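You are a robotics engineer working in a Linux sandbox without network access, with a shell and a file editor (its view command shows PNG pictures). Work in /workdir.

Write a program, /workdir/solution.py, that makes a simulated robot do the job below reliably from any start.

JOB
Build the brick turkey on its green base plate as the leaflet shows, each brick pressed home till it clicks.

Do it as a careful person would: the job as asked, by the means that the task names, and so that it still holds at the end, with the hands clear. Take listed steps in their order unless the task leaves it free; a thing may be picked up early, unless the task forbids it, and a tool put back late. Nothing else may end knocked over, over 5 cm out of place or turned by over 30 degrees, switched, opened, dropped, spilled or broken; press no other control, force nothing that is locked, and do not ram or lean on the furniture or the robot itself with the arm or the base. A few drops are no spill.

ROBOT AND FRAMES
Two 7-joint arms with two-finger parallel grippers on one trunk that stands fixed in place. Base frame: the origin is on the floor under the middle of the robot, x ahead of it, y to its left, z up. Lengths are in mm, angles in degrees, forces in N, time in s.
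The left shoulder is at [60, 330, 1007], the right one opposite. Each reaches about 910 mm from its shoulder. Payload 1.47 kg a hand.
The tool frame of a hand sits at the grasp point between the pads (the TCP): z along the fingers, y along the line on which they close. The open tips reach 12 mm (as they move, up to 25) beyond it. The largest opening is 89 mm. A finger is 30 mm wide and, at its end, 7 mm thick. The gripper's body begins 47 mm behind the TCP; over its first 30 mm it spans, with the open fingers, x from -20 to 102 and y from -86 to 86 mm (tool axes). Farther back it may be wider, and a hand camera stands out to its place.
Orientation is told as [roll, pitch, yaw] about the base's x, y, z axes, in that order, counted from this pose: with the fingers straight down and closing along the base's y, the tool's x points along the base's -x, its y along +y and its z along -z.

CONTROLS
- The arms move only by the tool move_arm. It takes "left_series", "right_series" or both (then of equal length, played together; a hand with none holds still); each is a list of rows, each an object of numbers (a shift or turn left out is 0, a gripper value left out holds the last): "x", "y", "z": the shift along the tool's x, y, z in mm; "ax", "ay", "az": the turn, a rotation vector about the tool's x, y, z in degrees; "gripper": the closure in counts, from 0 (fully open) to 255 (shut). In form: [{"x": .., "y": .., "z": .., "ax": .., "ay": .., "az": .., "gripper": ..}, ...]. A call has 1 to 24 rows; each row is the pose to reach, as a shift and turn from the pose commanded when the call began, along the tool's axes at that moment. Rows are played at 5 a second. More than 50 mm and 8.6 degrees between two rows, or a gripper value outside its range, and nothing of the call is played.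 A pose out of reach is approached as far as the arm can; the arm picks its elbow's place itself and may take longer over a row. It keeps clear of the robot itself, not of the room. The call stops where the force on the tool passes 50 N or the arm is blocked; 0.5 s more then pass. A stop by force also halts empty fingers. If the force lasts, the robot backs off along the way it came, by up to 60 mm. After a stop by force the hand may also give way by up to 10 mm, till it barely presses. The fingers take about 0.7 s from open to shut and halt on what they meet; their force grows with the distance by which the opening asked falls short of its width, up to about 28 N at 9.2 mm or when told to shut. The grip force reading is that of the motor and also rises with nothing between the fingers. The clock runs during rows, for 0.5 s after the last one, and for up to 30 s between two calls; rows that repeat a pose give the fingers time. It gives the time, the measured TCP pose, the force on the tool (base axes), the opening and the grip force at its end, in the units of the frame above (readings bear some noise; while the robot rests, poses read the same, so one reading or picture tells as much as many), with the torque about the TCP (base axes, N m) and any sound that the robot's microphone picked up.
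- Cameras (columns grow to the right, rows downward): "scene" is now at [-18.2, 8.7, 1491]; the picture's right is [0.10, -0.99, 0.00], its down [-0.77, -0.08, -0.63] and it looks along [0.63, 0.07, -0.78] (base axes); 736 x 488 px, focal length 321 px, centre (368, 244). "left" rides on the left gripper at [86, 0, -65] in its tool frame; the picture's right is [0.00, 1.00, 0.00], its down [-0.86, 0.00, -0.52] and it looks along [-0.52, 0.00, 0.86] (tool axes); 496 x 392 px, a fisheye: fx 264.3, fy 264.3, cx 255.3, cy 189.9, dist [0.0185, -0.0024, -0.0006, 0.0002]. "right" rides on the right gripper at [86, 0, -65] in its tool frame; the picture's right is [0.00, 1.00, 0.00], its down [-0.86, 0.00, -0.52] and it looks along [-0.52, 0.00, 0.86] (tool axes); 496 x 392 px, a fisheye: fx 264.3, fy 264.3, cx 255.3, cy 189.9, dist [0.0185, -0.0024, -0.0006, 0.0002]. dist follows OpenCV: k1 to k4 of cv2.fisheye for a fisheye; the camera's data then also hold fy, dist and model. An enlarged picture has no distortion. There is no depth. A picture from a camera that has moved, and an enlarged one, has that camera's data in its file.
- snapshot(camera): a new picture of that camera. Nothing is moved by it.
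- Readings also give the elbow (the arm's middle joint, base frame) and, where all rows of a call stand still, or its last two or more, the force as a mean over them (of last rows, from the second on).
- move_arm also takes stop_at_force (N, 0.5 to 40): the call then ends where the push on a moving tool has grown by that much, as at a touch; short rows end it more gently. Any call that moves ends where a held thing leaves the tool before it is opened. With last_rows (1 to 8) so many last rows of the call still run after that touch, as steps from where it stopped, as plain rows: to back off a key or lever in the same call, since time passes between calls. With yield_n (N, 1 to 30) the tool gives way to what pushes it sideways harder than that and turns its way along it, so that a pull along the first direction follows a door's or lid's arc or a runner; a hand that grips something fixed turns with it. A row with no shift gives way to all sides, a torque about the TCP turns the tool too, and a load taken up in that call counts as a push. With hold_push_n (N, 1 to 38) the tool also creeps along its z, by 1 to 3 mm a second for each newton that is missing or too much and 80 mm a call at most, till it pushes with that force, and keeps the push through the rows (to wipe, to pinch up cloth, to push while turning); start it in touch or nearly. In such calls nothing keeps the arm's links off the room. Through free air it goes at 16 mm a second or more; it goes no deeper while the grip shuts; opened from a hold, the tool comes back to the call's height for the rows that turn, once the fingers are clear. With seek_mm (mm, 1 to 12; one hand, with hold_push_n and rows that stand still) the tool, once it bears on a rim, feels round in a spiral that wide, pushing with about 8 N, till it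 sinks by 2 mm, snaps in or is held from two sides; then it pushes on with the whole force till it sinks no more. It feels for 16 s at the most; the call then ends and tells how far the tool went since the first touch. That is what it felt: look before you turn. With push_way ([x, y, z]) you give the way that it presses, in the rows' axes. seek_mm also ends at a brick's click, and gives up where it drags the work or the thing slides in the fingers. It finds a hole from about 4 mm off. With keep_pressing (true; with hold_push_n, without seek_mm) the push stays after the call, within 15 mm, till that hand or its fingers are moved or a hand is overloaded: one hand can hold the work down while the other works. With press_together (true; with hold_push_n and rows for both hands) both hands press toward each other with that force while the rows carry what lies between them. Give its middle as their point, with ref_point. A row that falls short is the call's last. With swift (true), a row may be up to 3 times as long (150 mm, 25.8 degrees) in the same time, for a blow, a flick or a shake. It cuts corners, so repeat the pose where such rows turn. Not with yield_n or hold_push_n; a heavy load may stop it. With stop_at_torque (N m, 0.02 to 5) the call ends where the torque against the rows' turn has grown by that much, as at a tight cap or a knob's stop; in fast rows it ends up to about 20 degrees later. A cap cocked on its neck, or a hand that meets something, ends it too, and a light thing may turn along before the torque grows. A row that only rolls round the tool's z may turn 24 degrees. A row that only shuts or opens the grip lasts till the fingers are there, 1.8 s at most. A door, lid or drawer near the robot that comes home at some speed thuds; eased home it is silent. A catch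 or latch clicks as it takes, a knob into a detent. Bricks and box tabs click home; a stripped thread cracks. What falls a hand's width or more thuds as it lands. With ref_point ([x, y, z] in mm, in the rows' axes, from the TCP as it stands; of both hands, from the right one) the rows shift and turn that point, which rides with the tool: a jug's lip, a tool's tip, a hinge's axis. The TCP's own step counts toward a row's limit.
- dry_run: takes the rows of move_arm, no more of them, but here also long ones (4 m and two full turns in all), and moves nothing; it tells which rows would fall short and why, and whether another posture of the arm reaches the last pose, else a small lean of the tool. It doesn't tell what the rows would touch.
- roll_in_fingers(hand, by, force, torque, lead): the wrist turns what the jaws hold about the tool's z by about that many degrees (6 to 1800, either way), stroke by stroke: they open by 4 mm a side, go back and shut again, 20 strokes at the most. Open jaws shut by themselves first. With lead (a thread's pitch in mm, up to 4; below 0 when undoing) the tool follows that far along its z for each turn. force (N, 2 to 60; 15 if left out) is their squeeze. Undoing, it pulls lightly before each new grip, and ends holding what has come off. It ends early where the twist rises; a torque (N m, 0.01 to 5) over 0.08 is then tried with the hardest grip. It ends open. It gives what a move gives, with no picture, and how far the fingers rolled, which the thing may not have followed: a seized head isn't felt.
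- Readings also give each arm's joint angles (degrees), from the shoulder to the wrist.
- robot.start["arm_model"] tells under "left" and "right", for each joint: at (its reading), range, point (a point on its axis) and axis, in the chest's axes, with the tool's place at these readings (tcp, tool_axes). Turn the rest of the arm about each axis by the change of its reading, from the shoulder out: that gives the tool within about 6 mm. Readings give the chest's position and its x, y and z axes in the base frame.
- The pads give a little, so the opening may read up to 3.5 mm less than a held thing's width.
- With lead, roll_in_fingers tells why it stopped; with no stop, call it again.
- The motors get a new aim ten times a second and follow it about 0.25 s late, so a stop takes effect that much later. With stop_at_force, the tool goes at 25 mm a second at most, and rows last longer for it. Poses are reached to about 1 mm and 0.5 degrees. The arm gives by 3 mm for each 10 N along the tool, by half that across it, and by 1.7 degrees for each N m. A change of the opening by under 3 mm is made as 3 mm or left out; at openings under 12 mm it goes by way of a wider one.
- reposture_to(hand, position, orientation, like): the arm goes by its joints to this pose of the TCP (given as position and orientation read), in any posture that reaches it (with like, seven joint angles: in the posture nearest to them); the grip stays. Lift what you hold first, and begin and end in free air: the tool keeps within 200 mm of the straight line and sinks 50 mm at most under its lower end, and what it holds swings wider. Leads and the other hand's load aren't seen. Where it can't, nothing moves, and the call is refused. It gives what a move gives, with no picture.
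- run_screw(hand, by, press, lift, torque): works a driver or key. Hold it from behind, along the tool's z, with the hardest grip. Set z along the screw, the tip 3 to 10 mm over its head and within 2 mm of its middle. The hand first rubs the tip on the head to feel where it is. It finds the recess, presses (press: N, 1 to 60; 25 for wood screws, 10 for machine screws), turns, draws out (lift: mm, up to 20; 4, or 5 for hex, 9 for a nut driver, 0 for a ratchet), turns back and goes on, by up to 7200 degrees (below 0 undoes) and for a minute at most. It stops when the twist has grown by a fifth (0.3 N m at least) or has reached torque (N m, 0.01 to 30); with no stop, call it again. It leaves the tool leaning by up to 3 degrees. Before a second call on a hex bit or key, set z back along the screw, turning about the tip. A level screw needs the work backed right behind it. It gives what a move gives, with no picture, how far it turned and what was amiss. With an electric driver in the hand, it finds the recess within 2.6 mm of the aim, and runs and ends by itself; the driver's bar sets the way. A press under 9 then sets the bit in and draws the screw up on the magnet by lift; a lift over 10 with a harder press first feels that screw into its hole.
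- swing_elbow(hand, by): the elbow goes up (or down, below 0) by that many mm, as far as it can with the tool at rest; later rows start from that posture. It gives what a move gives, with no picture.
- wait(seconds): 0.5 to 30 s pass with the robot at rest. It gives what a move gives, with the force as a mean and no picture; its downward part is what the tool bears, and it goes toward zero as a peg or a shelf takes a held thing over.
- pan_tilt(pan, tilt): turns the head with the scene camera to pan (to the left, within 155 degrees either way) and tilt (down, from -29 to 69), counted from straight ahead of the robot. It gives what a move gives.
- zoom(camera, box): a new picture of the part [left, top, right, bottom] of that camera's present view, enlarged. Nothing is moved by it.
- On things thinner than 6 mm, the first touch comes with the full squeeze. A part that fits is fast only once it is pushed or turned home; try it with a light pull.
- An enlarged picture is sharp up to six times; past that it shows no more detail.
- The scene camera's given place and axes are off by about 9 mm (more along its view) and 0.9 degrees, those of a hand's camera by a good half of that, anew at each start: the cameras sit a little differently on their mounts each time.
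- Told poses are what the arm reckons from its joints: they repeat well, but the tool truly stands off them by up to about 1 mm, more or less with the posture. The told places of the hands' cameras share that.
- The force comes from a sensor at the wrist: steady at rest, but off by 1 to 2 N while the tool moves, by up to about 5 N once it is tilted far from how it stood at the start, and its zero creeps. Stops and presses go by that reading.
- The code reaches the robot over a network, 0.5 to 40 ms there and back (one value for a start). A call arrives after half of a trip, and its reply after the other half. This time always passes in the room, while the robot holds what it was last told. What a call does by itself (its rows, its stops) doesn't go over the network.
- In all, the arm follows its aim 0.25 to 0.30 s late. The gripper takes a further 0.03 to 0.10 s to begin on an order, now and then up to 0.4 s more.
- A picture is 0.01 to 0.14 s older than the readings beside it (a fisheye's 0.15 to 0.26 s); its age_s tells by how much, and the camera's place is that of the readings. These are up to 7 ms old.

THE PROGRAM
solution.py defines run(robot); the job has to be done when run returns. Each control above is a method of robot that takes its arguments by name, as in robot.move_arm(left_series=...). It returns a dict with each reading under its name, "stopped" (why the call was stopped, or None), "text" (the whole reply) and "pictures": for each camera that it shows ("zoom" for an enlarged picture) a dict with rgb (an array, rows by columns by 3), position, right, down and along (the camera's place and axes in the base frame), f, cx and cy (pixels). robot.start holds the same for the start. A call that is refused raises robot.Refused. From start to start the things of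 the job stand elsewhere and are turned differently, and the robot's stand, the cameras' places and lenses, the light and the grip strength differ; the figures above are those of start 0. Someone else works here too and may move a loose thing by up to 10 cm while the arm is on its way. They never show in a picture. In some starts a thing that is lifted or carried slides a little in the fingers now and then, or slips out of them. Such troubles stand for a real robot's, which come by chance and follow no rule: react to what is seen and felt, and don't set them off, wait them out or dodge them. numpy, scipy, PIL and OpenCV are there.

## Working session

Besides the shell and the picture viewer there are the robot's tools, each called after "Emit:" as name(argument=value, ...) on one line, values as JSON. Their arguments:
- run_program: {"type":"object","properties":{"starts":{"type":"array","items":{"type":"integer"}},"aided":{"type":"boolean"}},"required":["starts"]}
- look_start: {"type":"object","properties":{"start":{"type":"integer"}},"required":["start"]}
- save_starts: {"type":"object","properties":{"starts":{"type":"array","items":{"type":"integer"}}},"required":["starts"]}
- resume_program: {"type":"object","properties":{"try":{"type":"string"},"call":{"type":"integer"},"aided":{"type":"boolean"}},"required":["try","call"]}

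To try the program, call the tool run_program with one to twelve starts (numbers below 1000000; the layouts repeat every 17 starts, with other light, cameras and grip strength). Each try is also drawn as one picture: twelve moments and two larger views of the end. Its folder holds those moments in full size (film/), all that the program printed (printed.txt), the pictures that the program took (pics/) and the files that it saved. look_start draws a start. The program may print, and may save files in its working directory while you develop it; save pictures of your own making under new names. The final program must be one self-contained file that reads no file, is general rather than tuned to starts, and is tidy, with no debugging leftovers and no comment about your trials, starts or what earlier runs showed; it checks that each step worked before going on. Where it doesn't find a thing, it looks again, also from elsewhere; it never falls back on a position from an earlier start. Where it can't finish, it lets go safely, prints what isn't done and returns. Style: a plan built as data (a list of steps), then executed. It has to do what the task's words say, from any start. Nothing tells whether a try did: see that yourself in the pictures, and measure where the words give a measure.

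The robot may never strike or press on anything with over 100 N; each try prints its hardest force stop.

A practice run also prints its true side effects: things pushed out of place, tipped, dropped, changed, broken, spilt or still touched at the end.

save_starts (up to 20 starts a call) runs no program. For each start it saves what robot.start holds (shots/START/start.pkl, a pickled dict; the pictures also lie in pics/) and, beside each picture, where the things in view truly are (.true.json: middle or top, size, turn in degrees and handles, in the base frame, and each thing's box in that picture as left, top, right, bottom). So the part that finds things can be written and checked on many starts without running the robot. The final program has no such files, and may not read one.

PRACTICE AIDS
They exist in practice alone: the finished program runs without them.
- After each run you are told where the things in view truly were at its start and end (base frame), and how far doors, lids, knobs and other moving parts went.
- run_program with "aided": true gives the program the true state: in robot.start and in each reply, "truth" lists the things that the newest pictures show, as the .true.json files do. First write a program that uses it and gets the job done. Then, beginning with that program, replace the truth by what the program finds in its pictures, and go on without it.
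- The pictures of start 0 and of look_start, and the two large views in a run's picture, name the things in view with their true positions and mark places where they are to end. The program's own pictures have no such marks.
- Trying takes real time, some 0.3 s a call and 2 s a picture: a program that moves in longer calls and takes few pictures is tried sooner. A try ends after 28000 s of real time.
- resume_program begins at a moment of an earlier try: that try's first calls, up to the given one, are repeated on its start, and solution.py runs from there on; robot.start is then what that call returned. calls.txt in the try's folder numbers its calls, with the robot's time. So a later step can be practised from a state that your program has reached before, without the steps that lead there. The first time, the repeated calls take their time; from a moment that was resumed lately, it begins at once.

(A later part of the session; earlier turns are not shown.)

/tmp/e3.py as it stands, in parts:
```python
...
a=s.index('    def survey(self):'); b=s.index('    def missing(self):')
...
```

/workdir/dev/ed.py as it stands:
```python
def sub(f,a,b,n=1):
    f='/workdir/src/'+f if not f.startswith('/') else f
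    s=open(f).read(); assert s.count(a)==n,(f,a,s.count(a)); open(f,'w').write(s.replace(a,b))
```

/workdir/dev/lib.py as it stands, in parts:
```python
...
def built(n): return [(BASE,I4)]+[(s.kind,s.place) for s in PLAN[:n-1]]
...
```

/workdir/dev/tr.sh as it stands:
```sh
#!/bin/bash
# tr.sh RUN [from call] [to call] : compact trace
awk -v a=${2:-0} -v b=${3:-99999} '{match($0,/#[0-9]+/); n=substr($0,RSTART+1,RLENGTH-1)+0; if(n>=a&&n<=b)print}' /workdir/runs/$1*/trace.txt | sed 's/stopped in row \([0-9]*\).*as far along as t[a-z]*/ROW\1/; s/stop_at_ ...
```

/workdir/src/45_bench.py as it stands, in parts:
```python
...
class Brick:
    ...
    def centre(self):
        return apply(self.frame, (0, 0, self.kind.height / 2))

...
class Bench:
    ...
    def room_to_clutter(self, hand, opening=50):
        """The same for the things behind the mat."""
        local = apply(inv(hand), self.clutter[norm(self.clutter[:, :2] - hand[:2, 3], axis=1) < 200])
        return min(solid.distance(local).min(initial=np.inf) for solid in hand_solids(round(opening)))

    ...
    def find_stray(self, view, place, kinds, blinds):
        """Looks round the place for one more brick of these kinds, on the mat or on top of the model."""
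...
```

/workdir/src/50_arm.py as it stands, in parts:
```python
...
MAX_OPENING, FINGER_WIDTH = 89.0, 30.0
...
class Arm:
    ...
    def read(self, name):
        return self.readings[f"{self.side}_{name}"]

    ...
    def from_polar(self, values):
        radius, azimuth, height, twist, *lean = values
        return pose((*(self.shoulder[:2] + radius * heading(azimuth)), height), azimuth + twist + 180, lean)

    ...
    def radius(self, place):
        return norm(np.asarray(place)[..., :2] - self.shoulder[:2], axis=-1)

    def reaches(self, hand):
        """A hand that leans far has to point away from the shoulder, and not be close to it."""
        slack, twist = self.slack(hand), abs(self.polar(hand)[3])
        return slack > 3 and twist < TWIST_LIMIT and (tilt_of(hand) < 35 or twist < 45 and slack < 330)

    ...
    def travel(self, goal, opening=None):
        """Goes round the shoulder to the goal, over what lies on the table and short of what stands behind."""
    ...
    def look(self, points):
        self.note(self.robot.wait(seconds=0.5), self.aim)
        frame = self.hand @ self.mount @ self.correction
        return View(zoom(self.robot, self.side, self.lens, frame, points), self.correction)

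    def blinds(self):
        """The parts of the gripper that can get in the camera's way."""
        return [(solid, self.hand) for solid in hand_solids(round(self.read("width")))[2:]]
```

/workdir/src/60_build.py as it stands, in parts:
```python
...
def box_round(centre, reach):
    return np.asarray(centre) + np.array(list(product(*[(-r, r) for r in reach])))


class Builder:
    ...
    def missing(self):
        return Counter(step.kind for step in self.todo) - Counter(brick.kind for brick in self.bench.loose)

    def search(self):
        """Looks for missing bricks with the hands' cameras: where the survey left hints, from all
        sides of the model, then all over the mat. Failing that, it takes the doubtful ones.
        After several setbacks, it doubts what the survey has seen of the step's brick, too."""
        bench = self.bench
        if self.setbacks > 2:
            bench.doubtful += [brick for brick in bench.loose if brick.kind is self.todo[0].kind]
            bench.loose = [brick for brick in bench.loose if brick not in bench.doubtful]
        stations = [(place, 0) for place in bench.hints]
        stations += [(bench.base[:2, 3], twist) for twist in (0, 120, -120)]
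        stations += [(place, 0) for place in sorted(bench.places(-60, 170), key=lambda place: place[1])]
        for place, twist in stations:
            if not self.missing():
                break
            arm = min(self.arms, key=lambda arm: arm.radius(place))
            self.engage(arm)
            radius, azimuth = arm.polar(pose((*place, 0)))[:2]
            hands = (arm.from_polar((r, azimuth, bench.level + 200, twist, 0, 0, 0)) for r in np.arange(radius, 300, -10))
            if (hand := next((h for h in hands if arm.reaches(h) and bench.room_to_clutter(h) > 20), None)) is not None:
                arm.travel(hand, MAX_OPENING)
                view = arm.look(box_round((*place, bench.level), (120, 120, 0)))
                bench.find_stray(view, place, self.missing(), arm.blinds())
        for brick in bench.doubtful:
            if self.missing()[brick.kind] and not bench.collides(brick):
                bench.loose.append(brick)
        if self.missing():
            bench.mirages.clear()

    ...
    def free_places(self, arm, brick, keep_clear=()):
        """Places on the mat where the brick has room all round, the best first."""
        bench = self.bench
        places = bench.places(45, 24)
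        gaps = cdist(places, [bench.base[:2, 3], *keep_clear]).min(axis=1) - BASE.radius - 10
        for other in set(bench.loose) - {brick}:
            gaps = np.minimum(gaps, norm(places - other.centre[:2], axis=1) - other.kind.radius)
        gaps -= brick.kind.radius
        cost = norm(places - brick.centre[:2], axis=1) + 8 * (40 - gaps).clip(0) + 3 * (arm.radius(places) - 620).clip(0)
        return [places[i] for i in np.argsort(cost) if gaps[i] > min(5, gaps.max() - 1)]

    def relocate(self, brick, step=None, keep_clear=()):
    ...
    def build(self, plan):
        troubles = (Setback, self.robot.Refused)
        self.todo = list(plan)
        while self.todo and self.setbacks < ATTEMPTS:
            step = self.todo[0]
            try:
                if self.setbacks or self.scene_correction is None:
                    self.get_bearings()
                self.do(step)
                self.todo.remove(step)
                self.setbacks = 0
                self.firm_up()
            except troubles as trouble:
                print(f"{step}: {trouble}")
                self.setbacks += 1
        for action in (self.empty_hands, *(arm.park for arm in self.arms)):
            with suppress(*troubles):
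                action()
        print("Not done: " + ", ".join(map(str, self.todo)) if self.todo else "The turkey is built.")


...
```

```bash
cd /workdir/dev && cat > /tmp/e2.py <<'E'
from ed import sub
A,B='50_arm.py','60_build.py'
sub(B,"""            hands = (arm.from_polar((r, azimuth, bench.level + 200, twist, 0, 0, 0)) for r in np.arange(radius, 300, -10))
            if (hand := next((h for h in hands if arm.reaches(h) and bench.room_to_clutter(h) > 20), None)) is not None:
                arm.travel(hand, MAX_OPENING)
                view = arm.look(box_round((*place, bench.level), (120, 120, 0)))
                bench.find_stray(view, place, self.missing(), arm.blinds())
""","""            for reach in np.arange(radius, 300, -10):
                hand = arm.from_polar((reach, azimuth, bench.level + 200, twist, 0, 0, 0))
                if arm.reaches(hand) and bench.room_to_clutter(hand) > 20:
                    arm.travel(hand, MAX_OPENING)
                    view = arm.look(box_round((*place, bench.level), (120, 120, 0)))
                    bench.find_stray(view, place, self.missing(), arm.blinds())
                    break
""")
sub(B,"""        cost = norm(places - brick.centre[:2], axis=1) + 8 * (40 - gaps).clip(0) + 3 * (arm.radius(places) - 620).clip(0)
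""","""        cost = norm(places - brick.centre[:2], axis=1) + 8 * (40 - gaps).clip(0)
        cost += 3 * (arm.radius(places) - 620).clip(0)
""")
sub(B,"""        troubles = (Setback, self.robot.Refused)
""","""        \"\"\"Does the steps in their order. After a trouble, which includes a picture or a reading that
        makes no sense, it looks at everything anew and tries the step again.\"\"\"
        troubles = (Setback, self.robot.Refused, ValueError, IndexError, cv2.error)
""")
E
PYTHONPATH=. python3 /tmp/e2.py; cd ..; cat src/*.py > /tmp/all.py; python3 - <<'E'
import ast,re,collections
s=open('/tmp/all.py').read(); t=ast.parse(s)
words=collections.Counter(re.findall(r'\w+',s))
for n in ast.walk(t):
    if isinstance(n,(ast.FunctionDef,ast.ClassDef)) and words[n.name]<2: print('unused def',n.name)
    if isinstance(n,ast.Name) and isinstance(n.ctx,ast.Store) and words[n.id]<2: print('unused name',n.id)
    if isinstance(n,ast.Attribute) and isinstance(n.ctx,ast.Store) and words[n.attr]<2: print('unused attr',n.attr)
    if isinstance(n,ast.alias) and words[n.asname or n.name]<2: print('unused import',n.name)
    if isinstance(n,ast.FunctionDef):
        st={x.id for x in ast.walk(n) if isinstance(x,ast.Name) and isinstance(x.ctx,ast.Store)}|{a.arg for a in n.args.args}
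        ld={x.id for x in ast.walk(n) if isinstance(x,ast.Name) and isinstance(x.ctx,ast.Load)}
        if st-ld-{'_','self'}: print(n.name,st-ld)
E
awk 'length>120' /tmp/all.py; dev/build.sh dev/x_log.py; cp -r src dev/src_030
```

```text
unused def run
unused def __str__
1766 solution.py
```

Emit:
run_program(starts=[73,74,75,76,77,78,79,80,81,82,83,84])

```text
start 73: the program ran to its end; ended at 543 s after 355 calls; force stops 1, the hardest at 50 N; side effects: none; picture: runs/030_start73/film.png
truly, at the start (base frame, mm): green base plate middle [516.0, -42.0, 753.0], turned -172.0 degrees; orange two-by-four building plate middle [626.0, 266.0, 753.0], turned 42.0 degrees; brown two-by-four brick middle [360.0, -195.0, 760.0], turned 29.0 degrees; brown two-by-four brick middle [417.0, -423.0, 760.0], turned -22.0 degrees; red two-by-three brick middle [499.0, -272.0, 760.0], turned -113.0 degrees; red two-by-three brick middle [362.0, 163.0, 760.0], turned 101.0 degrees; brown two-by-four brick middle [482.0, -150.0, 760.0], turned 110.0 degrees; orange two-by-four brick middle [375.0, -285.0, 760.0], turned -106.0 degrees; orange two-by-four brick middle [457.0, 208.0, 760.0], turned 88.0 degrees; yellow two-by-four brick middle [394.0, 350.0, 760.0], turned 89.0 degrees; yellow two-by-two sloped brick middle [346.0, 14.0, 760.0], turned 124.0 degrees; yellow two-by-two sloped brick middle [626.0, 160.0, 760.0], turned -81.0 degrees; red two-by-two brick middle [532.0, 352.0, 760.0], turned 10.0 degrees; yellow two-by-three building plate middle [522.0, 448.0, 745.0], turned -146.0 degrees; brown two-by-two brick middle [484.0, 98.0, 760.0], turned 90.0 degrees; black round brick middle [433.0, 81.0, 760.0], turned -75.0 degrees
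truly, at the end (base frame, mm): green base plate middle [517.0, -41.0, 753.0], turned -173.0 degrees; orange two-by-four building plate middle [520.0, -72.0, 760.0], turned 7.0 degrees; brown two-by-four brick middle [513.0, -9.0, 766.0], turned 7.0 degrees; brown two-by-four brick middle [517.0, -41.0, 785.0], turned 7.0 degrees; red two-by-three brick middle [537.0, -6.0, 785.0], turned -173.0 degrees; red two-by-three brick middle [489.0, -12.0, 785.0], turned -173.0 degrees; brown two-by-four brick middle [517.0, -41.0, 766.0], turned -173.0 degrees; orange two-by-four brick middle [481.0, -13.0, 805.0], turned 7.0 degrees; orange two-by-four brick middle [545.0, -5.0, 804.0], turned 7.0 degrees; yellow two-by-four brick middle [513.0, -9.0, 824.0], turned 7.0 degrees; yellow two-by-two sloped brick middle [560.0, -3.0, 824.0], turned 7.0 degrees; yellow two-by-two sloped brick middle [465.0, -15.0, 824.0], turned -173.0 degrees; red two-by-two brick middle [517.0, -41.0, 805.0], turned 7.0 degrees; yellow two-by-three building plate middle [518.0, -49.0, 817.0], turned 97.0 degrees; brown two-by-two brick middle [517.0, -41.0, 830.0], turned 7.0 degrees; black round brick middle [517.0, -41.0, 849.0], turned -173.0 degrees
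[491 #324] step 11 (black round brick): the black round brick isn't where it should be
The turkey is built.

start 74: the program ran to its end; ended at 509 s after 341 calls; force stops 0; side effects: none; picture: runs/030_start74/film.png
truly, at the start (base frame, mm): green base plate middle [457.0, -39.0, 753.0], turned -98.0 degrees; orange two-by-four building plate middle [408.0, 155.0, 753.0], turned -94.0 degrees; brown two-by-four brick middle [386.0, -211.0, 760.0], turned -6.0 degrees; brown two-by-four brick middle [438.0, -427.0, 760.0], turned 10.0 degrees; red two-by-three brick middle [524.0, -317.0, 760.0], turned 28.0 degrees; red two-by-three brick middle [513.0, 151.0, 760.0], turned 41.0 degrees; brown two-by-four brick middle [494.0, -197.0, 760.0], turned 126.0 degrees; orange two-by-four brick middle [379.0, -315.0, 760.0], turned -103.0 degrees; orange two-by-four brick middle [590.0, 113.0, 760.0], turned 148.0 degrees; yellow two-by-four brick middle [566.0, 293.0, 760.0], turned 36.0 degrees; yellow two-by-two sloped brick middle [413.0, 88.0, 760.0], turned 85.0 degrees; yellow two-by-two sloped brick middle [630.0, 195.0, 760.0], turned 32.0 degrees; red two-by-two brick middle [516.0, 367.0, 752.0], turned -96.0 degrees; yellow two-by-three building plate middle [485.0, 282.0, 753.0], turned -41.0 degrees; brown two-by-two brick middle [572.0, 48.0, 760.0], turned 16.0 degrees; black round brick middle [482.0, 66.0, 760.0], turned -94.0 degrees
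truly, at the end (base frame, mm): green base plate middle [456.0, -41.0, 753.0], turned -99.0 degrees; orange two-by-four building plate middle [488.0, -46.0, 760.0], turned -99.0 degrees; brown two-by-four brick middle [456.0, -41.0, 766.0], turned 81.0 degrees; brown two-by-four brick middle [456.0, -41.0, 785.0], turned 81.0 degrees; red two-by-three brick middle [429.0, -13.0, 785.0], turned 81.0 degrees; red two-by-three brick middle [421.0, -60.0, 785.0], turned 81.0 degrees; brown two-by-four brick middle [425.0, -36.0, 766.0], turned 81.0 degrees; orange two-by-four brick middle [420.0, -68.0, 805.0], turned -99.0 degrees; orange two-by-four brick middle [430.0, -5.0, 805.0], turned -99.0 degrees; yellow two-by-four brick middle [425.0, -36.0, 824.0], turned 81.0 degrees; yellow two-by-two sloped brick middle [432.0, 11.0, 824.0], turned 81.0 degrees; yellow two-by-two sloped brick middle [417.0, -84.0, 824.0], turned -99.0 degrees; red two-by-two brick middle [457.0, -41.0, 805.0], turned 171.0 degrees; yellow two-by-three building plate middle [465.0, -43.0, 817.0], turned -9.0 degrees; brown two-by-two brick middle [457.0, -41.0, 830.0], turned -9.0 degrees; black round brick middle [457.0, -42.0, 849.0], turned -99.0 degrees
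The turkey is built.

start 75: the program ran to its end; ended at 526 s after 342 calls; force stops 0; side effects: none; picture: runs/030_start75/film.png
truly, at the start (base frame, mm): green base plate middle [564.0, -7.0, 753.0], turned -154.0 degrees; orange two-by-four building plate middle [509.0, 227.0, 753.0], turned 89.0 degrees; brown two-by-four brick middle [464.0, -157.0, 760.0], turned 160.0 degrees; brown two-by-four brick middle [554.0, -401.0, 760.0], turned -87.0 degrees; red two-by-three brick middle [629.0, -231.0, 760.0], turned 66.0 degrees; red two-by-three brick middle [661.0, 207.0, 760.0], turned 94.0 degrees; brown two-by-four brick middle [636.0, -154.0, 760.0], turned 64.0 degrees; orange two-by-four brick middle [483.0, -407.0, 760.0], turned -149.0 degrees; orange two-by-four brick middle [574.0, 212.0, 760.0], turned 88.0 degrees; yellow two-by-four brick middle [698.0, 370.0, 760.0], turned -110.0 degrees; yellow two-by-two sloped brick middle [442.0, 363.0, 756.0], turned 83.0 degrees; yellow two-by-two sloped brick middle [724.0, 175.0, 760.0], turned 160.0 degrees; red two-by-two brick middle [601.0, 420.0, 752.0], turned -6.0 degrees; yellow two-by-three building plate middle [707.0, 276.0, 753.0], turned 117.0 degrees; brown two-by-two brick middle [641.0, 106.0, 760.0], turned 90.0 degrees; black round brick middle [573.0, 126.0, 760.0], turned -92.0 degrees
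truly, at the end (base frame, mm): green base plate middle [562.0, -8.0, 753.0], turned -152.0 degrees; orange two-by-four building plate middle [577.0, -36.0, 760.0], turned 28.0 degrees; brown two-by-four brick middle [562.0, -8.0, 766.0], turned -152.0 degrees; brown two-by-four brick middle [547.0, 21.0, 766.0], turned 28.0 degrees; red two-by-three brick middle [526.0, 9.0, 785.0], turned 28.0 degrees; red two-by-three brick middle [568.0, 32.0, 785.0], turned 28.0 degrees; brown two-by-four brick middle [562.0, -8.0, 785.0], turned 28.0 degrees; orange two-by-four brick middle [519.0, 6.0, 804.0], turned -152.0 degrees; orange two-by-four brick middle [575.0, 35.0, 805.0], turned 28.0 degrees; yellow two-by-four brick middle [547.0, 21.0, 824.0], turned -152.0 degrees; yellow two-by-two sloped brick middle [504.0, -2.0, 824.0], turned -152.0 degrees; yellow two-by-two sloped brick middle [590.0, 43.0, 824.0], turned 28.0 degrees; red two-by-two brick middle [562.0, -8.0, 805.0], turned 28.0 degrees; yellow two-by-three building plate middle [566.0, -15.0, 817.0], turned 118.0 degrees; brown two-by-two brick middle [562.0, -8.0, 830.0], turned 28.0 degrees; black round brick middle [562.0, -8.0, 849.0], turned 118.0 degrees
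The turkey is built.

start 76: the program ran to its end; ended at 544 s after 362 calls; force stops 0; side effects: none; picture: runs/030_start76/film.png
truly, at the start (base frame, mm): green base plate middle [667.0, 95.0, 753.0], turned -95.0 degrees; orange two-by-four building plate middle [469.0, 407.0, 753.0], turned 154.0 degrees; brown two-by-four brick middle [496.0, 133.0, 760.0], turned -71.0 degrees; brown two-by-four brick middle [626.0, -251.0, 760.0], turned 85.0 degrees; red two-by-three brick middle [690.0, -178.0, 760.0], turned -50.0 degrees; red two-by-three brick middle [722.0, 285.0, 760.0], turned 62.0 degrees; brown two-by-four brick middle [611.0, -69.0, 760.0], turned -97.0 degrees; orange two-by-four brick middle [539.0, -139.0, 760.0], turned -64.0 degrees; orange two-by-four brick middle [561.0, 363.0, 760.0], turned 56.0 degrees; yellow two-by-four brick middle [705.0, 421.0, 760.0], turned 172.0 degrees; yellow two-by-two sloped brick middle [441.0, 218.0, 757.0], turned 144.0 degrees; yellow two-by-two sloped brick middle [659.0, 316.0, 760.0], turned -75.0 degrees; red two-by-two brick middle [700.0, 473.0, 760.0], turned -11.0 degrees; yellow two-by-three building plate middle [570.0, 490.0, 750.0], turned 93.0 degrees; brown two-by-two brick middle [641.0, 206.0, 760.0], turned 90.0 degrees; black round brick middle [540.0, -59.0, 760.0], turned -123.0 degrees
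truly, at the end (base frame, mm): green base plate middle [561.0, 56.0, 753.0], turned -93.0 degrees; orange two-by-four building plate middle [593.0, 55.0, 760.0], turned 87.0 degrees; brown two-by-four brick middle [529.0, 58.0, 766.0], turned -93.0 degrees; brown two-by-four brick middle [561.0, 56.0, 785.0], turned 87.0 degrees; red two-by-three brick middle [530.0, 82.0, 785.0], turned -93.0 degrees; red two-by-three brick middle [528.0, 34.0, 785.0], turned 87.0 degrees; brown two-by-four brick middle [561.0, 56.0, 766.0], turned -93.0 degrees; orange two-by-four brick middle [527.0, 26.0, 805.0], turned -93.0 degrees; orange two-by-four brick middle [531.0, 90.0, 804.0], turned 87.0 degrees; yellow two-by-four brick middle [529.0, 58.0, 824.0], turned 87.0 degrees; yellow two-by-two sloped brick middle [532.0, 106.0, 824.0], turned 87.0 degrees; yellow two-by-two sloped brick middle [527.0, 10.0, 824.0], turned -93.0 degrees; red two-by-two brick middle [561.0, 56.0, 805.0], turned -3.0 degrees; yellow two-by-three building plate middle [569.0, 56.0, 817.0], turned -3.0 degrees; brown two-by-two brick middle [562.0, 56.0, 830.0], turned 87.0 degrees; black round brick middle [562.0, 56.0, 849.0], turned -93.0 degrees
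[340 #222] step 7 (yellow 2x4 brick): the fingers met something beside the yellow 2x4 brick
The turkey is built.

start 77: the program ran to its end; ended at 570 s after 366 calls; force stops 0; side effects: none; picture: runs/030_start77/film.png
truly, at the start (base frame, mm): green base plate middle [601.0, 4.0, 753.0], turned -126.0 degrees; orange two-by-four building plate middle [681.0, 279.0, 753.0], turned -156.0 degrees; brown two-by-four brick middle [407.0, -117.0, 760.0], turned 83.0 degrees; brown two-by-four brick middle [543.0, -341.0, 760.0], turned 76.0 degrees; red two-by-three brick middle [657.0, -157.0, 760.0], turned 118.0 degrees; red two-by-three brick middle [457.0, 273.0, 760.0], turned 66.0 degrees; brown two-by-four brick middle [585.0, -124.0, 760.0], turned 168.0 degrees; orange two-by-four brick middle [427.0, -305.0, 760.0], turned -44.0 degrees; orange two-by-four brick middle [588.0, 317.0, 760.0], turned 88.0 degrees; yellow two-by-four brick middle [493.0, 395.0, 760.0], turned -131.0 degrees; yellow two-by-two sloped brick middle [395.0, 403.0, 757.0], turned 7.0 degrees; yellow two-by-two sloped brick middle [609.0, 226.0, 760.0], turned -147.0 degrees; red two-by-two brick middle [625.0, 478.0, 752.0], turned 69.0 degrees; yellow two-by-three building plate middle [458.0, 483.0, 745.0], turned -41.0 degrees; brown two-by-two brick middle [617.0, 169.0, 760.0], turned -104.0 degrees; black round brick middle [560.0, 140.0, 760.0], turned -87.0 degrees
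truly, at the end (base frame, mm): green base plate middle [596.0, 8.0, 753.0], turned -125.0 degrees; orange two-by-four building plate middle [622.0, -11.0, 760.0], turned -125.0 degrees; brown two-by-four brick middle [596.0, 8.0, 766.0], turned 55.0 degrees; brown two-by-four brick middle [596.0, 8.0, 785.0], turned 55.0 degrees; red two-by-three brick middle [583.0, 46.0, 785.0], turned 55.0 degrees; red two-by-three brick middle [556.0, 6.0, 785.0], turned 55.0 degrees; brown two-by-four brick middle [570.0, 26.0, 766.0], turned -125.0 degrees; orange two-by-four brick middle [551.0, 0.0, 804.0], turned 55.0 degrees; orange two-by-four brick middle [588.0, 52.0, 805.0], turned 55.0 degrees; yellow two-by-four brick middle [569.0, 26.0, 824.0], turned -125.0 degrees; yellow two-by-two sloped brick middle [542.0, -13.0, 824.0], turned -125.0 degrees; yellow two-by-two sloped brick middle [597.0, 65.0, 824.0], turned 55.0 degrees; red two-by-two brick middle [596.0, 8.0, 805.0], turned 145.0 degrees; yellow two-by-three building plate middle [602.0, 3.0, 817.0], turned -35.0 degrees; brown two-by-two brick middle [596.0, 8.0, 830.0], turned -125.0 degrees; black round brick middle [596.0, 8.0, 849.0], turned 145.0 degrees
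[436 #283] step 8 (red 2x2 brick): stopped in row 7 (left hand): the held thing left the tool; the commanded pose is now the measured one
The turkey is built.

start 78: the program ran to its end; ended at 595 s after 393 calls; force stops 0; side effects: none; picture: runs/030_start78/film.png
truly, at the start (base frame, mm): green base plate middle [555.0, -25.0, 753.0], turned 90.0 degrees; orange two-by-four building plate middle [459.0, 227.0, 753.0], turned 89.0 degrees; brown two-by-four brick middle [427.0, -194.0, 760.0], turned 117.0 degrees; brown two-by-four brick middle [503.0, -499.0, 752.0], turned 151.0 degrees; red two-by-three brick middle [481.0, -275.0, 760.0], turned -61.0 degrees; red two-by-three brick middle [620.0, 267.0, 760.0], turned 120.0 degrees; brown two-by-four brick middle [556.0, -137.0, 760.0], turned 121.0 degrees; orange two-by-four brick middle [617.0, -273.0, 760.0], turned 139.0 degrees; orange two-by-four brick middle [550.0, 193.0, 760.0], turned 161.0 degrees; yellow two-by-four brick middle [683.0, 311.0, 760.0], turned -100.0 degrees; yellow two-by-two sloped brick middle [396.0, 203.0, 757.0], turned -111.0 degrees; yellow two-by-two sloped brick middle [625.0, 197.0, 760.0], turned 176.0 degrees; red two-by-two brick middle [622.0, 341.0, 760.0], turned -167.0 degrees; yellow two-by-three building plate middle [643.0, 431.0, 745.0], turned 23.0 degrees; brown two-by-two brick middle [610.0, 93.0, 760.0], turned -88.0 degrees; black round brick middle [499.0, 83.0, 760.0], turned 115.0 degrees
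truly, at the end (base frame, mm): green base plate middle [552.0, -25.0, 753.0], turned 90.0 degrees; orange two-by-four building plate middle [584.0, -26.0, 760.0], turned 90.0 degrees; brown two-by-four brick middle [552.0, -25.0, 766.0], turned -90.0 degrees; brown two-by-four brick middle [552.0, -25.0, 785.0], turned 90.0 degrees; red two-by-three brick middle [520.0, -1.0, 785.0], turned -90.0 degrees; red two-by-three brick middle [520.0, -49.0, 785.0], turned 90.0 degrees; brown two-by-four brick middle [520.0, -25.0, 766.0], turned 90.0 degrees; orange two-by-four brick middle [520.0, -57.0, 805.0], turned 90.0 degrees; orange two-by-four brick middle [520.0, 7.0, 804.0], turned 90.0 degrees; yellow two-by-four brick middle [520.0, -25.0, 824.0], turned -90.0 degrees; yellow two-by-two sloped brick middle [520.0, -73.0, 824.0], turned -90.0 degrees; yellow two-by-two sloped brick middle [520.0, 23.0, 824.0], turned 90.0 degrees; red two-by-two brick middle [552.0, -25.0, 805.0], turned 180.0 degrees; yellow two-by-three building plate middle [560.0, -25.0, 817.0], turned 0.0 degrees; brown two-by-two brick middle [552.0, -25.0, 830.0], turned -90.0 degrees; black round brick middle [552.0, -25.0, 849.0], turned 0.0 degrees
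[216 #143] step 4 (red 2x3 brick): the red 2x3 brick isn't where it was
The turkey is built.

start 79: the program ran to its end; ended at 562 s after 370 calls; force stops 0; side effects: none; picture: runs/030_start79/film.png
truly, at the start (base frame, mm): green base plate middle [624.0, 136.0, 753.0], turned 133.0 degrees; orange two-by-four building plate middle [696.0, 391.0, 753.0], turned -78.0 degrees; brown two-by-four brick middle [490.0, 219.0, 760.0], turned 72.0 degrees; brown two-by-four brick middle [622.0, -260.0, 760.0], turned 18.0 degrees; red two-by-three brick middle [666.0, -167.0, 760.0], turned 25.0 degrees; red two-by-three brick middle [705.0, 315.0, 760.0], turned -41.0 degrees; brown two-by-four brick middle [580.0, -4.0, 760.0], turned -30.0 degrees; orange two-by-four brick middle [472.0, -160.0, 760.0], turned -75.0 degrees; orange two-by-four brick middle [545.0, 365.0, 760.0], turned 84.0 degrees; yellow two-by-four brick middle [530.0, 539.0, 758.0], turned -111.0 degrees; yellow two-by-two sloped brick middle [447.0, 43.0, 757.0], turned 74.0 degrees; yellow two-by-two sloped brick middle [641.0, 324.0, 760.0], turned 92.0 degrees; red two-by-two brick middle [700.0, 475.0, 760.0], turned 107.0 degrees; yellow two-by-three building plate middle [665.0, 603.0, 745.0], turned -53.0 degrees; brown two-by-two brick middle [641.0, 256.0, 760.0], turned 90.0 degrees; black round brick middle [586.0, 282.0, 760.0], turned -158.0 degrees
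truly, at the end (base frame, mm): green base plate middle [520.0, 43.0, 753.0], turned 133.0 degrees; orange two-by-four building plate middle [543.0, 65.0, 760.0], turned -47.0 degrees; brown two-by-four brick middle [520.0, 43.0, 766.0], turned 133.0 degrees; brown two-by-four brick middle [520.0, 43.0, 785.0], turned -47.0 degrees; red two-by-three brick middle [480.0, 38.0, 785.0], turned 133.0 degrees; red two-by-three brick middle [513.0, 3.0, 785.0], turned 133.0 degrees; brown two-by-four brick middle [497.0, 21.0, 766.0], turned -47.0 degrees; orange two-by-four brick middle [519.0, -2.0, 805.0], turned -47.0 degrees; orange two-by-four brick middle [475.0, 44.0, 805.0], turned 133.0 degrees; yellow two-by-four brick middle [497.0, 21.0, 824.0], turned 133.0 degrees; yellow two-by-two sloped brick middle [530.0, -14.0, 824.0], turned -47.0 degrees; yellow two-by-two sloped brick middle [464.0, 56.0, 824.0], turned 133.0 degrees; red two-by-two brick middle [520.0, 43.0, 805.0], turned 133.0 degrees; yellow two-by-three building plate middle [526.0, 48.0, 817.0], turned -137.0 degrees; brown two-by-two brick middle [520.0, 43.0, 830.0], turned 43.0 degrees; black round brick middle [521.0, 42.0, 849.0], turned 133.0 degrees
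[92 #55] step 2 (orange 2x4 plate): the model isn't where it was
The turkey is built.

start 80: the program ran to its end; ended at 670 s after 418 calls; force stops 0; side effects: none; picture: runs/030_start80/film.png
truly, at the start (base frame, mm): green base plate middle [687.0, -89.0, 753.0], turned -134.0 degrees; orange two-by-four building plate middle [559.0, 177.0, 753.0], turned 89.0 degrees; brown two-by-four brick middle [493.0, -242.0, 757.0], turned -72.0 degrees; brown two-by-four brick middle [684.0, -422.0, 760.0], turned 72.0 degrees; red two-by-three brick middle [681.0, -304.0, 760.0], turned -119.0 degrees; red two-by-three brick middle [697.0, 110.0, 760.0], turned -15.0 degrees; brown two-by-four brick middle [664.0, -221.0, 760.0], turned 10.0 degrees; orange two-by-four brick middle [512.0, -334.0, 760.0], turned 39.0 degrees; orange two-by-four brick middle [624.0, 162.0, 760.0], turned 88.0 degrees; yellow two-by-four brick middle [568.0, 396.0, 752.0], turned 10.0 degrees; yellow two-by-two sloped brick middle [531.0, -10.0, 760.0], turned 88.0 degrees; yellow two-by-two sloped brick middle [777.0, 151.0, 760.0], turned 120.0 degrees; red two-by-two brick middle [790.0, 297.0, 760.0], turned 138.0 degrees; yellow two-by-three building plate middle [555.0, 273.0, 753.0], turned -91.0 degrees; brown two-by-two brick middle [725.0, 56.0, 760.0], turned -71.0 degrees; black round brick middle [623.0, 76.0, 760.0], turned -92.0 degrees
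truly, at the end (base frame, mm): green base plate middle [585.0, -27.0, 753.0], turned -141.0 degrees; orange two-by-four building plate middle [605.0, -52.0, 760.0], turned 39.0 degrees; brown two-by-four brick middle [585.0, -27.0, 785.0], turned -141.0 degrees; brown two-by-four brick middle [585.0, -27.0, 766.0], turned 39.0 degrees; red two-by-three brick middle [546.0, -17.0, 785.0], turned 39.0 degrees; red two-by-three brick middle [583.0, 13.0, 785.0], turned 39.0 degrees; brown two-by-four brick middle [565.0, -2.0, 766.0], turned 39.0 degrees; orange two-by-four brick middle [589.0, 18.0, 805.0], turned 39.0 degrees; orange two-by-four brick middle [540.0, -22.0, 805.0], turned 39.0 degrees; yellow two-by-four brick middle [565.0, -2.0, 824.0], turned 39.0 degrees; yellow two-by-two sloped brick middle [527.0, -32.0, 824.0], turned -141.0 degrees; yellow two-by-two sloped brick middle [602.0, 28.0, 824.0], turned 39.0 degrees; red two-by-two brick middle [585.0, -27.0, 805.0], turned 129.0 degrees; yellow two-by-three building plate middle [590.0, -33.0, 817.0], turned -51.0 degrees; brown two-by-two brick middle [585.0, -27.0, 830.0], turned -51.0 degrees; black round brick middle [585.0, -28.0, 849.0], turned 129.0 degrees
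[111 #67] step 2 (orange 2x4 plate): the fingers didn't close on the orange 2x4 plate
The turkey is built.

start 81: the program ran to its end; ended at 642 s after 393 calls; force stops 0; side effects: none; picture: runs/030_start81/film.png
truly, at the start (base frame, mm): green base plate middle [659.0, -85.0, 753.0], turned 61.0 degrees; orange two-by-four building plate middle [740.0, 133.0, 753.0], turned -171.0 degrees; brown two-by-four brick middle [526.0, -91.0, 760.0], turned -4.0 degrees; brown two-by-four brick middle [582.0, -438.0, 760.0], turned 84.0 degrees; red two-by-three brick middle [498.0, -323.0, 760.0], turned 111.0 degrees; red two-by-three brick middle [680.0, 213.0, 760.0], turned 119.0 degrees; brown two-by-four brick middle [534.0, -199.0, 760.0], turned -15.0 degrees; orange two-by-four brick middle [668.0, -278.0, 760.0], turned -33.0 degrees; orange two-by-four brick middle [647.0, 130.0, 760.0], turned 144.0 degrees; yellow two-by-four brick middle [722.0, 298.0, 760.0], turned -82.0 degrees; yellow two-by-two sloped brick middle [516.0, 27.0, 760.0], turned 153.0 degrees; yellow two-by-two sloped brick middle [466.0, 160.0, 760.0], turned 45.0 degrees; red two-by-two brick middle [577.0, 238.0, 760.0], turned -36.0 degrees; yellow two-by-three building plate middle [516.0, 350.0, 750.0], turned 52.0 degrees; brown two-by-two brick middle [641.0, 56.0, 760.0], turned 90.0 degrees; black round brick middle [573.0, 76.0, 760.0], turned -92.0 degrees
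truly, at the end (base frame, mm): green base plate middle [574.0, -48.0, 753.0], turned 59.0 degrees; orange two-by-four building plate middle [602.0, -65.0, 760.0], turned -121.0 degrees; brown two-by-four brick middle [547.0, -32.0, 766.0], turned 59.0 degrees; brown two-by-four brick middle [574.0, -48.0, 785.0], turned 59.0 degrees; red two-by-three brick middle [534.0, -52.0, 785.0], turned -121.0 degrees; red two-by-three brick middle [559.0, -11.0, 785.0], turned 59.0 degrees; brown two-by-four brick middle [574.0, -48.0, 766.0], turned -121.0 degrees; orange two-by-four brick middle [530.0, -59.0, 805.0], turned 59.0 degrees; orange two-by-four brick middle [563.0, -4.0, 804.0], turned 59.0 degrees; yellow two-by-four brick middle [547.0, -32.0, 824.0], turned -121.0 degrees; yellow two-by-two sloped brick middle [572.0, 9.0, 824.0], turned 59.0 degrees; yellow two-by-two sloped brick middle [522.0, -73.0, 824.0], turned -121.0 degrees; red two-by-two brick middle [574.0, -48.0, 805.0], turned -31.0 degrees; yellow two-by-three building plate middle [581.0, -52.0, 817.0], turned -31.0 degrees; brown two-by-two brick middle [574.0, -48.0, 830.0], turned 59.0 degrees; black round brick middle [575.0, -49.0, 849.0], turned 149.0 degrees
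step 2 (orange 2x4 plate): the brick sits in its place, but no click was heard
The turkey is built.

start 82: the program ran to its end; ended at 552 s after 358 calls; force stops 0; side effects: none; picture: runs/030_start82/film.png
truly, at the start (base frame, mm): green base plate middle [585.0, 81.0, 753.0], turned -98.0 degrees; orange two-by-four building plate middle [560.0, 339.0, 753.0], turned 77.0 degrees; brown two-by-four brick middle [432.0, 18.0, 760.0], turned -57.0 degrees; brown two-by-four brick middle [464.0, -337.0, 757.0], turned 175.0 degrees; red two-by-three brick middle [592.0, -131.0, 760.0], turned 54.0 degrees; red two-by-three brick middle [661.0, 371.0, 760.0], turned -170.0 degrees; brown two-by-four brick middle [545.0, -46.0, 760.0], turned -81.0 degrees; orange two-by-four brick middle [459.0, -196.0, 760.0], turned 99.0 degrees; orange two-by-four brick middle [507.0, 311.0, 760.0], turned 88.0 degrees; yellow two-by-four brick middle [568.0, 544.0, 752.0], turned -50.0 degrees; yellow two-by-two sloped brick middle [480.0, 242.0, 760.0], turned -174.0 degrees; yellow two-by-two sloped brick middle [582.0, 263.0, 760.0], turned 86.0 degrees; red two-by-two brick middle [425.0, 537.0, 752.0], turned 170.0 degrees; yellow two-by-three building plate middle [492.0, 442.0, 753.0], turned 27.0 degrees; brown two-by-two brick middle [574.0, 204.0, 760.0], turned 90.0 degrees; black round brick middle [506.0, 193.0, 760.0], turned 179.0 degrees
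truly, at the end (base frame, mm): green base plate middle [550.0, 80.0, 753.0], turned -95.0 degrees; orange two-by-four building plate middle [581.0, 77.0, 760.0], turned 85.0 degrees; brown two-by-four brick middle [518.0, 83.0, 766.0], turned -95.0 degrees; brown two-by-four brick middle [550.0, 80.0, 785.0], turned 85.0 degrees; red two-by-three brick middle [516.0, 59.0, 785.0], turned 85.0 degrees; red two-by-three brick middle [520.0, 106.0, 785.0], turned -95.0 degrees; brown two-by-four brick middle [550.0, 80.0, 766.0], turned -95.0 degrees; orange two-by-four brick middle [515.0, 51.0, 805.0], turned 85.0 degrees; orange two-by-four brick middle [521.0, 114.0, 804.0], turned 85.0 degrees; yellow two-by-four brick middle [518.0, 83.0, 824.0], turned -95.0 degrees; yellow two-by-two sloped brick middle [522.0, 130.0, 824.0], turned 85.0 degrees; yellow two-by-two sloped brick middle [514.0, 35.0, 824.0], turned -95.0 degrees; red two-by-two brick middle [550.0, 80.0, 805.0], turned 175.0 degrees; yellow two-by-three building plate middle [558.0, 79.0, 817.0], turned -5.0 degrees; brown two-by-two brick middle [550.0, 80.0, 830.0], turned 85.0 degrees; black round brick middle [550.0, 79.0, 849.0], turned 85.0 degrees
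step 2 (orange 2x4 plate): the base plate was moved
The turkey is built.

start 83: the program ran to its end; ended at 668 s after 411 calls; force stops 0; side effects: none; picture: runs/030_start83/film.png
truly, at the start (base frame, mm): green base plate middle [729.0, 89.0, 753.0], turned -20.0 degrees; orange two-by-four building plate middle [607.0, 299.0, 753.0], turned -15.0 degrees; brown two-by-four brick middle [589.0, 8.0, 760.0], turned 151.0 degrees; brown two-by-four brick middle [660.0, -266.0, 760.0], turned -175.0 degrees; red two-by-three brick middle [665.0, -198.0, 760.0], turned 89.0 degrees; red two-by-three brick middle [688.0, 298.0, 760.0], turned 77.0 degrees; brown two-by-four brick middle [701.0, -45.0, 760.0], turned -106.0 degrees; orange two-by-four brick middle [579.0, -180.0, 760.0], turned -84.0 degrees; orange two-by-four brick middle [809.0, 336.0, 760.0], turned 41.0 degrees; yellow two-by-four brick middle [644.0, 411.0, 760.0], turned 159.0 degrees; yellow two-by-two sloped brick middle [562.0, 73.0, 760.0], turned -158.0 degrees; yellow two-by-two sloped brick middle [568.0, 468.0, 760.0], turned -109.0 degrees; red two-by-two brick middle [765.0, 490.0, 756.0], turned -174.0 degrees; yellow two-by-three building plate middle [795.0, 430.0, 753.0], turned 146.0 degrees; brown two-by-two brick middle [741.0, 206.0, 760.0], turned 90.0 degrees; black round brick middle [673.0, 226.0, 760.0], turned -92.0 degrees
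truly, at the end (base frame, mm): green base plate middle [619.0, 4.0, 753.0], turned -20.0 degrees; orange two-by-four building plate middle [630.0, 34.0, 760.0], turned -20.0 degrees; brown two-by-four brick middle [620.0, 4.0, 766.0], turned 160.0 degrees; brown two-by-four brick middle [620.0, 4.0, 785.0], turned 160.0 degrees; red two-by-three brick middle [586.0, -18.0, 785.0], turned 160.0 degrees; red two-by-three brick middle [631.0, -34.0, 785.0], turned -20.0 degrees; brown two-by-four brick middle [609.0, -26.0, 766.0], turned 160.0 degrees; orange two-by-four brick middle [639.0, -37.0, 805.0], turned -20.0 degrees; orange two-by-four brick middle [579.0, -15.0, 804.0], turned -20.0 degrees; yellow two-by-four brick middle [609.0, -26.0, 824.0], turned 160.0 degrees; yellow two-by-two sloped brick middle [654.0, -42.0, 824.0], turned -20.0 degrees; yellow two-by-two sloped brick middle [564.0, -10.0, 824.0], turned 160.0 degrees; red two-by-two brick middle [620.0, 4.0, 805.0], turned -110.0 degrees; yellow two-by-three building plate middle [622.0, 12.0, 817.0], turned 70.0 degrees; brown two-by-two brick middle [620.0, 4.0, 830.0], turned 70.0 degrees; black round brick middle [620.0, 4.0, 849.0], turned -110.0 degrees
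[109 #64] step 2 (orange 2x4 plate): the yellow sloped brick isn't where it was
The turkey is built.

start 84: the program ran to its end; ended at 561 s after 362 calls; force stops 0; side effects: none; picture: runs/030_start84/film.png
truly, at the start (base frame, mm): green base plate middle [636.0, 110.0, 753.0], turned -24.0 degrees; orange two-by-four building plate middle [502.0, 387.0, 753.0], turned 156.0 degrees; brown two-by-four brick middle [509.0, -42.0, 760.0], turned -93.0 degrees; brown two-by-four brick middle [665.0, -196.0, 760.0], turned -110.0 degrees; red two-by-three brick middle [648.0, -90.0, 760.0], turned 135.0 degrees; red two-by-three brick middle [666.0, 385.0, 760.0], turned 9.0 degrees; brown two-by-four brick middle [576.0, -11.0, 760.0], turned 32.0 degrees; orange two-by-four brick middle [498.0, -282.0, 760.0], turned 42.0 degrees; orange two-by-four brick middle [743.0, 313.0, 760.0], turned -32.0 degrees; yellow two-by-four brick middle [519.0, 586.0, 752.0], turned 159.0 degrees; yellow two-by-two sloped brick middle [490.0, 65.0, 760.0], turned -145.0 degrees; yellow two-by-two sloped brick middle [648.0, 308.0, 760.0], turned 91.0 degrees; red two-by-two brick middle [643.0, 588.0, 752.0], turned -106.0 degrees; yellow two-by-three building plate middle [489.0, 481.0, 753.0], turned 103.0 degrees; brown two-by-two brick middle [647.0, 239.0, 760.0], turned 89.0 degrees; black round brick middle [579.0, 261.0, 760.0], turned -93.0 degrees
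truly, at the end (base frame, mm): green base plate middle [575.0, 57.0, 753.0], turned -19.0 degrees; orange two-by-four building plate middle [586.0, 87.0, 760.0], turned 161.0 degrees; brown two-by-four brick middle [575.0, 57.0, 766.0], turned -19.0 degrees; brown two-by-four brick middle [575.0, 57.0, 785.0], turned -19.0 degrees; red two-by-three brick middle [542.0, 35.0, 785.0], turned 161.0 degrees; red two-by-three brick middle [587.0, 19.0, 785.0], turned -19.0 degrees; brown two-by-four brick middle [565.0, 27.0, 766.0], turned -19.0 degrees; orange two-by-four brick middle [595.0, 16.0, 804.0], turned -19.0 degrees; orange two-by-four brick middle [534.0, 37.0, 804.0], turned -19.0 degrees; yellow two-by-four brick middle [565.0, 27.0, 824.0], turned 161.0 degrees; yellow two-by-two sloped brick middle [519.0, 43.0, 824.0], turned 160.0 degrees; yellow two-by-two sloped brick middle [610.0, 11.0, 824.0], turned -19.0 degrees; red two-by-two brick middle [575.0, 57.0, 805.0], turned -109.0 degrees; yellow two-by-three building plate middle [578.0, 65.0, 817.0], turned 71.0 degrees; brown two-by-two brick middle [576.0, 57.0, 830.0], turned 71.0 degrees; black round brick middle [576.0, 57.0, 849.0], turned -109.0 degrees
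The turkey is built.
```

```bash
cd /workdir; grep -hE "SETBACK|FIRM|home False|REPLAN|'pop'|HEARD" runs/030*/trace.txt | sed 's/  */ /g' | cut -c1-130 | head -30; n=$(grep -m1 "grip click" runs/030_start81/trace.txt | sed 's/.*#\([0-9]*\)\].*/\1/'); W=150 dev/tr.sh 030_start81 $((n-1)) $((n+34)) | grep -v " spot" | head -50
```

```text
[491 #324] SETBACK in measure the black round brick isn't where it should be
[340 #222] SETBACK in pick the fingers met something beside the yellow 2x4 brick
[436 #283] SETBACK in attach stopped in row 7 (left hand): the held thing left the tool; the commanded pose is now the measured on
[216 #143] SETBACK in pick the red 2x3 brick isn't where it was
[394 #261] home False [23.0, 36.4, 24.8, 82.3, -15.8, 67.1, -39.6]
[92 #55] SETBACK in do the model isn't where it was
[111 #67] SETBACK in pick the fingers didn't close on the orange 2x4 plate
[607 #379] home False [33.7, 37.5, 0.8, 76.2, -0.5, 65.9, -15.6]
[241 #152] move r 1 [552.1, -34.8, 779.3] [0.1, 0.0, -29.9] F [0.4, 0.1, 0.3] w 71.5 0.0 {'heard': 'pop'}
[242 #153] FIRM_UP
[109 #64] SETBACK in pick the yellow sloped brick isn't where it was
[135 #83] move l 7 {'stop': 2.5} [610.4, -63.9, 784.4] [0.0, -0.1, -120.3] F [0.4, 0.0, 0.4] w 31.5 21.3 stopped in row 5 ( 
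[135 #83] TOUCH [ 0.5 -0.12 3.09 -0.12 -0.01 0.12]
[139 #84] move l 20 {'stop': 28.0} [609.7, -63.7, 783.9] [0.3, -0.2, -120.2] F [0.0, -0.7, 0.5] w 31.5 22.0 stopped in row 17 
[139 #84] PRESSED step 2 (orange 2x4 plate) grip click False [ 0.28 0.45 2.59 -0.42 0.09 0.22]
[140 #85] move l 1 [608.4, -64.4, 783.5] [0.3, 0.0, -120.2] F [-0.2, -0.1, 0.2] w 38.9 0.2 
[142 #86] move l 1 [606.7, -64.7, 822.4] [0.3, 0.0, -120.2] F [0.0, 0.1, -0.1] w 38.9 0.0 
[142 #86] drive_home step 2 (orange 2x4 plate)
[143 #88] measured [ 0.05 0.03 2.9 -0.41 0.26 -0.01]
[144 #89] move l 1 [608.1, -65.0, 817.3] [-0.2, -0.2, -120.2] F [-0.1, 0.2, 0.1] w 38.9 0.2 
[146 #90] move l 1 [608.1, -64.9, 817.3] [-0.2, -0.2, -120.2] F [0.0, 0.3, -0.5] w 0.0 18.5 
[146 #91] move l 1 [608.9, -65.5, 797.7] [-0.3, 0.0, -120.2] F [-0.3, -0.4, -0.7] w 0.0 18.1 
[148 #92] move l 9 {'stop': 3} [609.3, -65.5, 792.6] [-0.2, 0.0, -120.2] F [-0.2, 0.2, 0.6] w 0.0 17.9 stopped in row 6 ( 
[152 #93] move l 20 {'stop': 28.0} [610.7, -66.5, 789.8] [1.3, -0.1, -120.1] F [-1.0, 0.3, 0.8] w 0.0 17.7 stopped in row 19 
[152 #93] PRESSED step 2 (orange 2x4 plate) tips click False 
[153 #94] move l 1 [609.9, -65.1, 817.7] [0.3, 0.1, -120.2] F [-0.2, 0.0, 1.0] w 0.0 18.1 
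[155 #95] move l 1 [607.0, -64.5, 822.1] [0.3, 0.1, -120.2] F [-0.1, 0.3, -0.2] w 38.9 0.1 
[156 #97] measured [0.01 0.11 0.8 3.04 0.28 0.02]
[157 #98] move l 1 [609.8, -65.9, 817.6] [-0.1, -0.1, -120.2] F [-0.3, 0.3, 0.2] w 38.9 0.1 
[158 #99] move l 1 [609.7, -65.9, 817.4] [-0.1, -0.1, -120.2] F [-0.3, 0.2, 0.3] w 0.0 18.4 
[160 #100] move l 1 [609.9, -65.6, 798.3] [-0.1, -0.1, -120.2] F [0.3, 0.1, 0.2] w 0.0 17.9 
[162 #101] move l 10 {'stop': 3} [610.7, -66.2, 789.9] [-0.2, -0.1, -120.2] F [-0.4, 0.2, 0.3] w 0.0 15.7 stopped in row 8 ( 
[166 #102] move l 20 {'stop': 32.199999999999996} [610.9, -66.5, 789.8] [0.8, -0.3, -120.2] F [0.2, 0.2, 1.3] w 0.0 17.5 stopped in row 17 
[166 #102] PRESSED step 2 (orange 2x4 plate) tips click False 
[166 #103] move l 1 [609.6, -64.7, 815.2] [-0.3, 0.2, -120.2] F [0.0, 0.0, -1.0] w 0.0 18.5 
[168 #104] move l 1 [607.3, -64.6, 823.4] [0.5, -0.2, -120.1] F [0.0, 0.1, -0.1] w 38.9 0.1 
[170 #106] measured [-0.04 0.13 0.73 2.96 0.29 0.01]
[171 #107] move l 1 [610.3, -66.0, 819.3] [0.1, -0.3, -120.2] F [0.1, -0.3, 0.8] w 38.9 0.1 
[172 #108] move l 1 [610.2, -65.9, 819.1] [0.1, -0.3, -120.2] F [-0.3, 0.2, 0.5] w 0.0 18.4 
[173 #109] move l 1 [609.5, -66.0, 799.0] [0.1, -0.1, -120.2] F [-0.2, 0.3, 0.0] w 0.0 17.7 
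[176 #110] move l 10 {'stop': 3} [610.2, -66.1, 789.9] [0.1, -0.1, -120.2] F [0.2, 0.1, 0.6] w 0.0 16.1 stopped in row 8 ( 
[180 #111] move l 20 {'stop': 32.199999999999996} [610.2, -66.1, 789.8] [0.8, -0.2, -120.1] F [-1.0, 1.0, 3.4] w 0.0 18.4 stopped in row 18 
[180 #111] PRESSED step 2 (orange 2x4 plate) tips click False 
[180 #112] move l 1 [609.3, -65.9, 815.7] [-0.2, 0.1, -120.2] F [-0.3, 0.3, -0.3] w 0.0 17.5 
[181 #113] move l 1 [606.7, -65.5, 821.2] [-0.2, 0.1, -120.1] F [0.0, 0.2, -0.4] w 38.9 0.1 
[182 #115] measured [0.1 0.1 0.88 2.9 0.23 0.01]
[184 #116] move l 1 [606.0, -64.6, 821.0] [0.3, 0.3, -120.1] F [-0.3, 0.5, 0.2] w 38.9 0.0 
[184 #116] home True [39.4, 49.7, -5.6, 68.0, 4.4, 62.3, 93.6]
[184 #116] do step 3 (brown 2x4 brick)
[184 #116] pick
[184 #116] way left brown 2x4 brick [ 533.1 -199.7 748.7] yaw 164.6 tilt [-0.3 -0.2] cost 193 opening 75.4
[186 #117] move l 8 [531.8, -199.8, 820.5] [0.3, -0.5, -105.6] F [-0.1, 0.1, 0.1] w 74.8 0.0 
```

```bash
cd /workdir && f=$(grep -l "'pop'" runs/030*/trace.txt | cut -d/ -f2); echo $f; W=150 dev/tr.sh $f 149 173 | grep -E "PRESSED|heard|TOUCH|FIRM|stop': 2[0-9]|stop': 3}"; cat dev/mkresume.py
```

```text
030_start81
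[236 #150] TOUCH [ 0.17 -0.07 3.33 -0.07 0.09 0.08]
[240 #151] move r 20 {'stop': 28.0} [551.9, -34.6, 779.3] [0.1, 0.0, -29.9] F [0.1, 0.5, 1.2] w 63.7 21.6 stopped in row 18 {'heard': 'click'}
[240 #151] PRESSED step 3 (brown 2x4 brick) grip click True [-0.78 0.17 -3.18 -0.17 -0.21 0.08]
[241 #152] move r 1 [552.1, -34.8, 779.3] [0.1, 0.0, -29.9] F [0.4, 0.1, 0.3] w 71.5 0.0 {'heard': 'pop'}
[242 #153] FIRM_UP
[254 #158] move r 10 {'stop': 3} [607.7, -65.8, 790.6] [0.2, -0.1, 59.7] F [0.6, 0.0, 0.5] w 0.0 17.6 stopped in row 6 ( 
[258 #159] move r 20 {'stop': 28.0} [607.2, -66.2, 789.6] [-0.1, -0.3, 59.7] F [-0.4, -0.5, 3.2] w 0.0 17.9 stopped in row 15 {'heard': 'click'}
[258 #159] PRESSED step 3 (brown 2x4 brick) tips click True 
[265 #164] move r 9 {'stop': 3} [579.9, -49.9, 802.5] [0.2, 0.1, 149.6] F [0.5, -0.2, 0.7] w 0.0 15.8 stopped in row 6 ( 
[269 #165] move r 20 {'stop': 28.0} [579.4, -50.3, 802.5] [-0.3, 0.2, 149.6] F [0.1, -0.5, 1.6] w 0.0 17.9 stopped in row 14 
[269 #165] PRESSED step 3 (brown 2x4 brick) tips click False 
[274 #170] move r 10 {'stop': 3} [552.2, -33.1, 802.7] [0.2, 0.0, 149.6] F [0.6, -0.2, 0.5] w 0.0 16.0 stopped in row 6 ( 
[277 #171] move r 20 {'stop': 28.0} [551.7, -33.2, 802.4] [-0.1, 0.1, 149.7] F [0.6, -0.3, 0.8] w 0.0 18.0 stopped in row 14 {'heard': 'click'}
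[277 #171] PRESSED step 3 (brown 2x4 brick) tips click True 
# mkresume.py RUN CALL 'code' -> dev/x_resume.py ; code runs with b (Builder), arm, step
from lib import *
L=logs(sys.argv[1]); n=int(sys.argv[2]); last=[l for l in L if l['n']<=n+2][-1]
corr={l['side']:l['corr'].tolist() for l in L}
open('/workdir/dev/x_resume.py','w').write(f'''

def _run(robot):
    robot.start.update(robot.wait(seconds=0.5))
    robot.start['pictures']={{c: robot.snapshot(camera=c)['pictures'][c] for c in ('scene','left','right')}}
    b=Builder(robot); bench=b.bench; corr={corr}
    for a in b.arms:
        if a.side in corr: a.correction,a.calibrated=np.array(corr[a.side]),True
        a.parked=a.side!={last['side']!r}
    arm=[a for a in b.arms if not a.parked][0]
    bench.base=np.array({last['base'].tolist()}); bench.level=bench.base[2,3]
    bench.built+=[(s.kind,s.place) for s in PLAN[:{last['nbuilt']-1}]]; b.todo=PLAN[{last['nbuilt']-1}:]; step=b.todo[0] if b.todo else None
    bench.mat=np.array([[450,-400],[730,-400],[730,400],[450,400]],np.float32); STATE.update(step=step,b=b)
'''+''.join('    '+l+'\n' for l in sys.argv[3].split('\n')))
```

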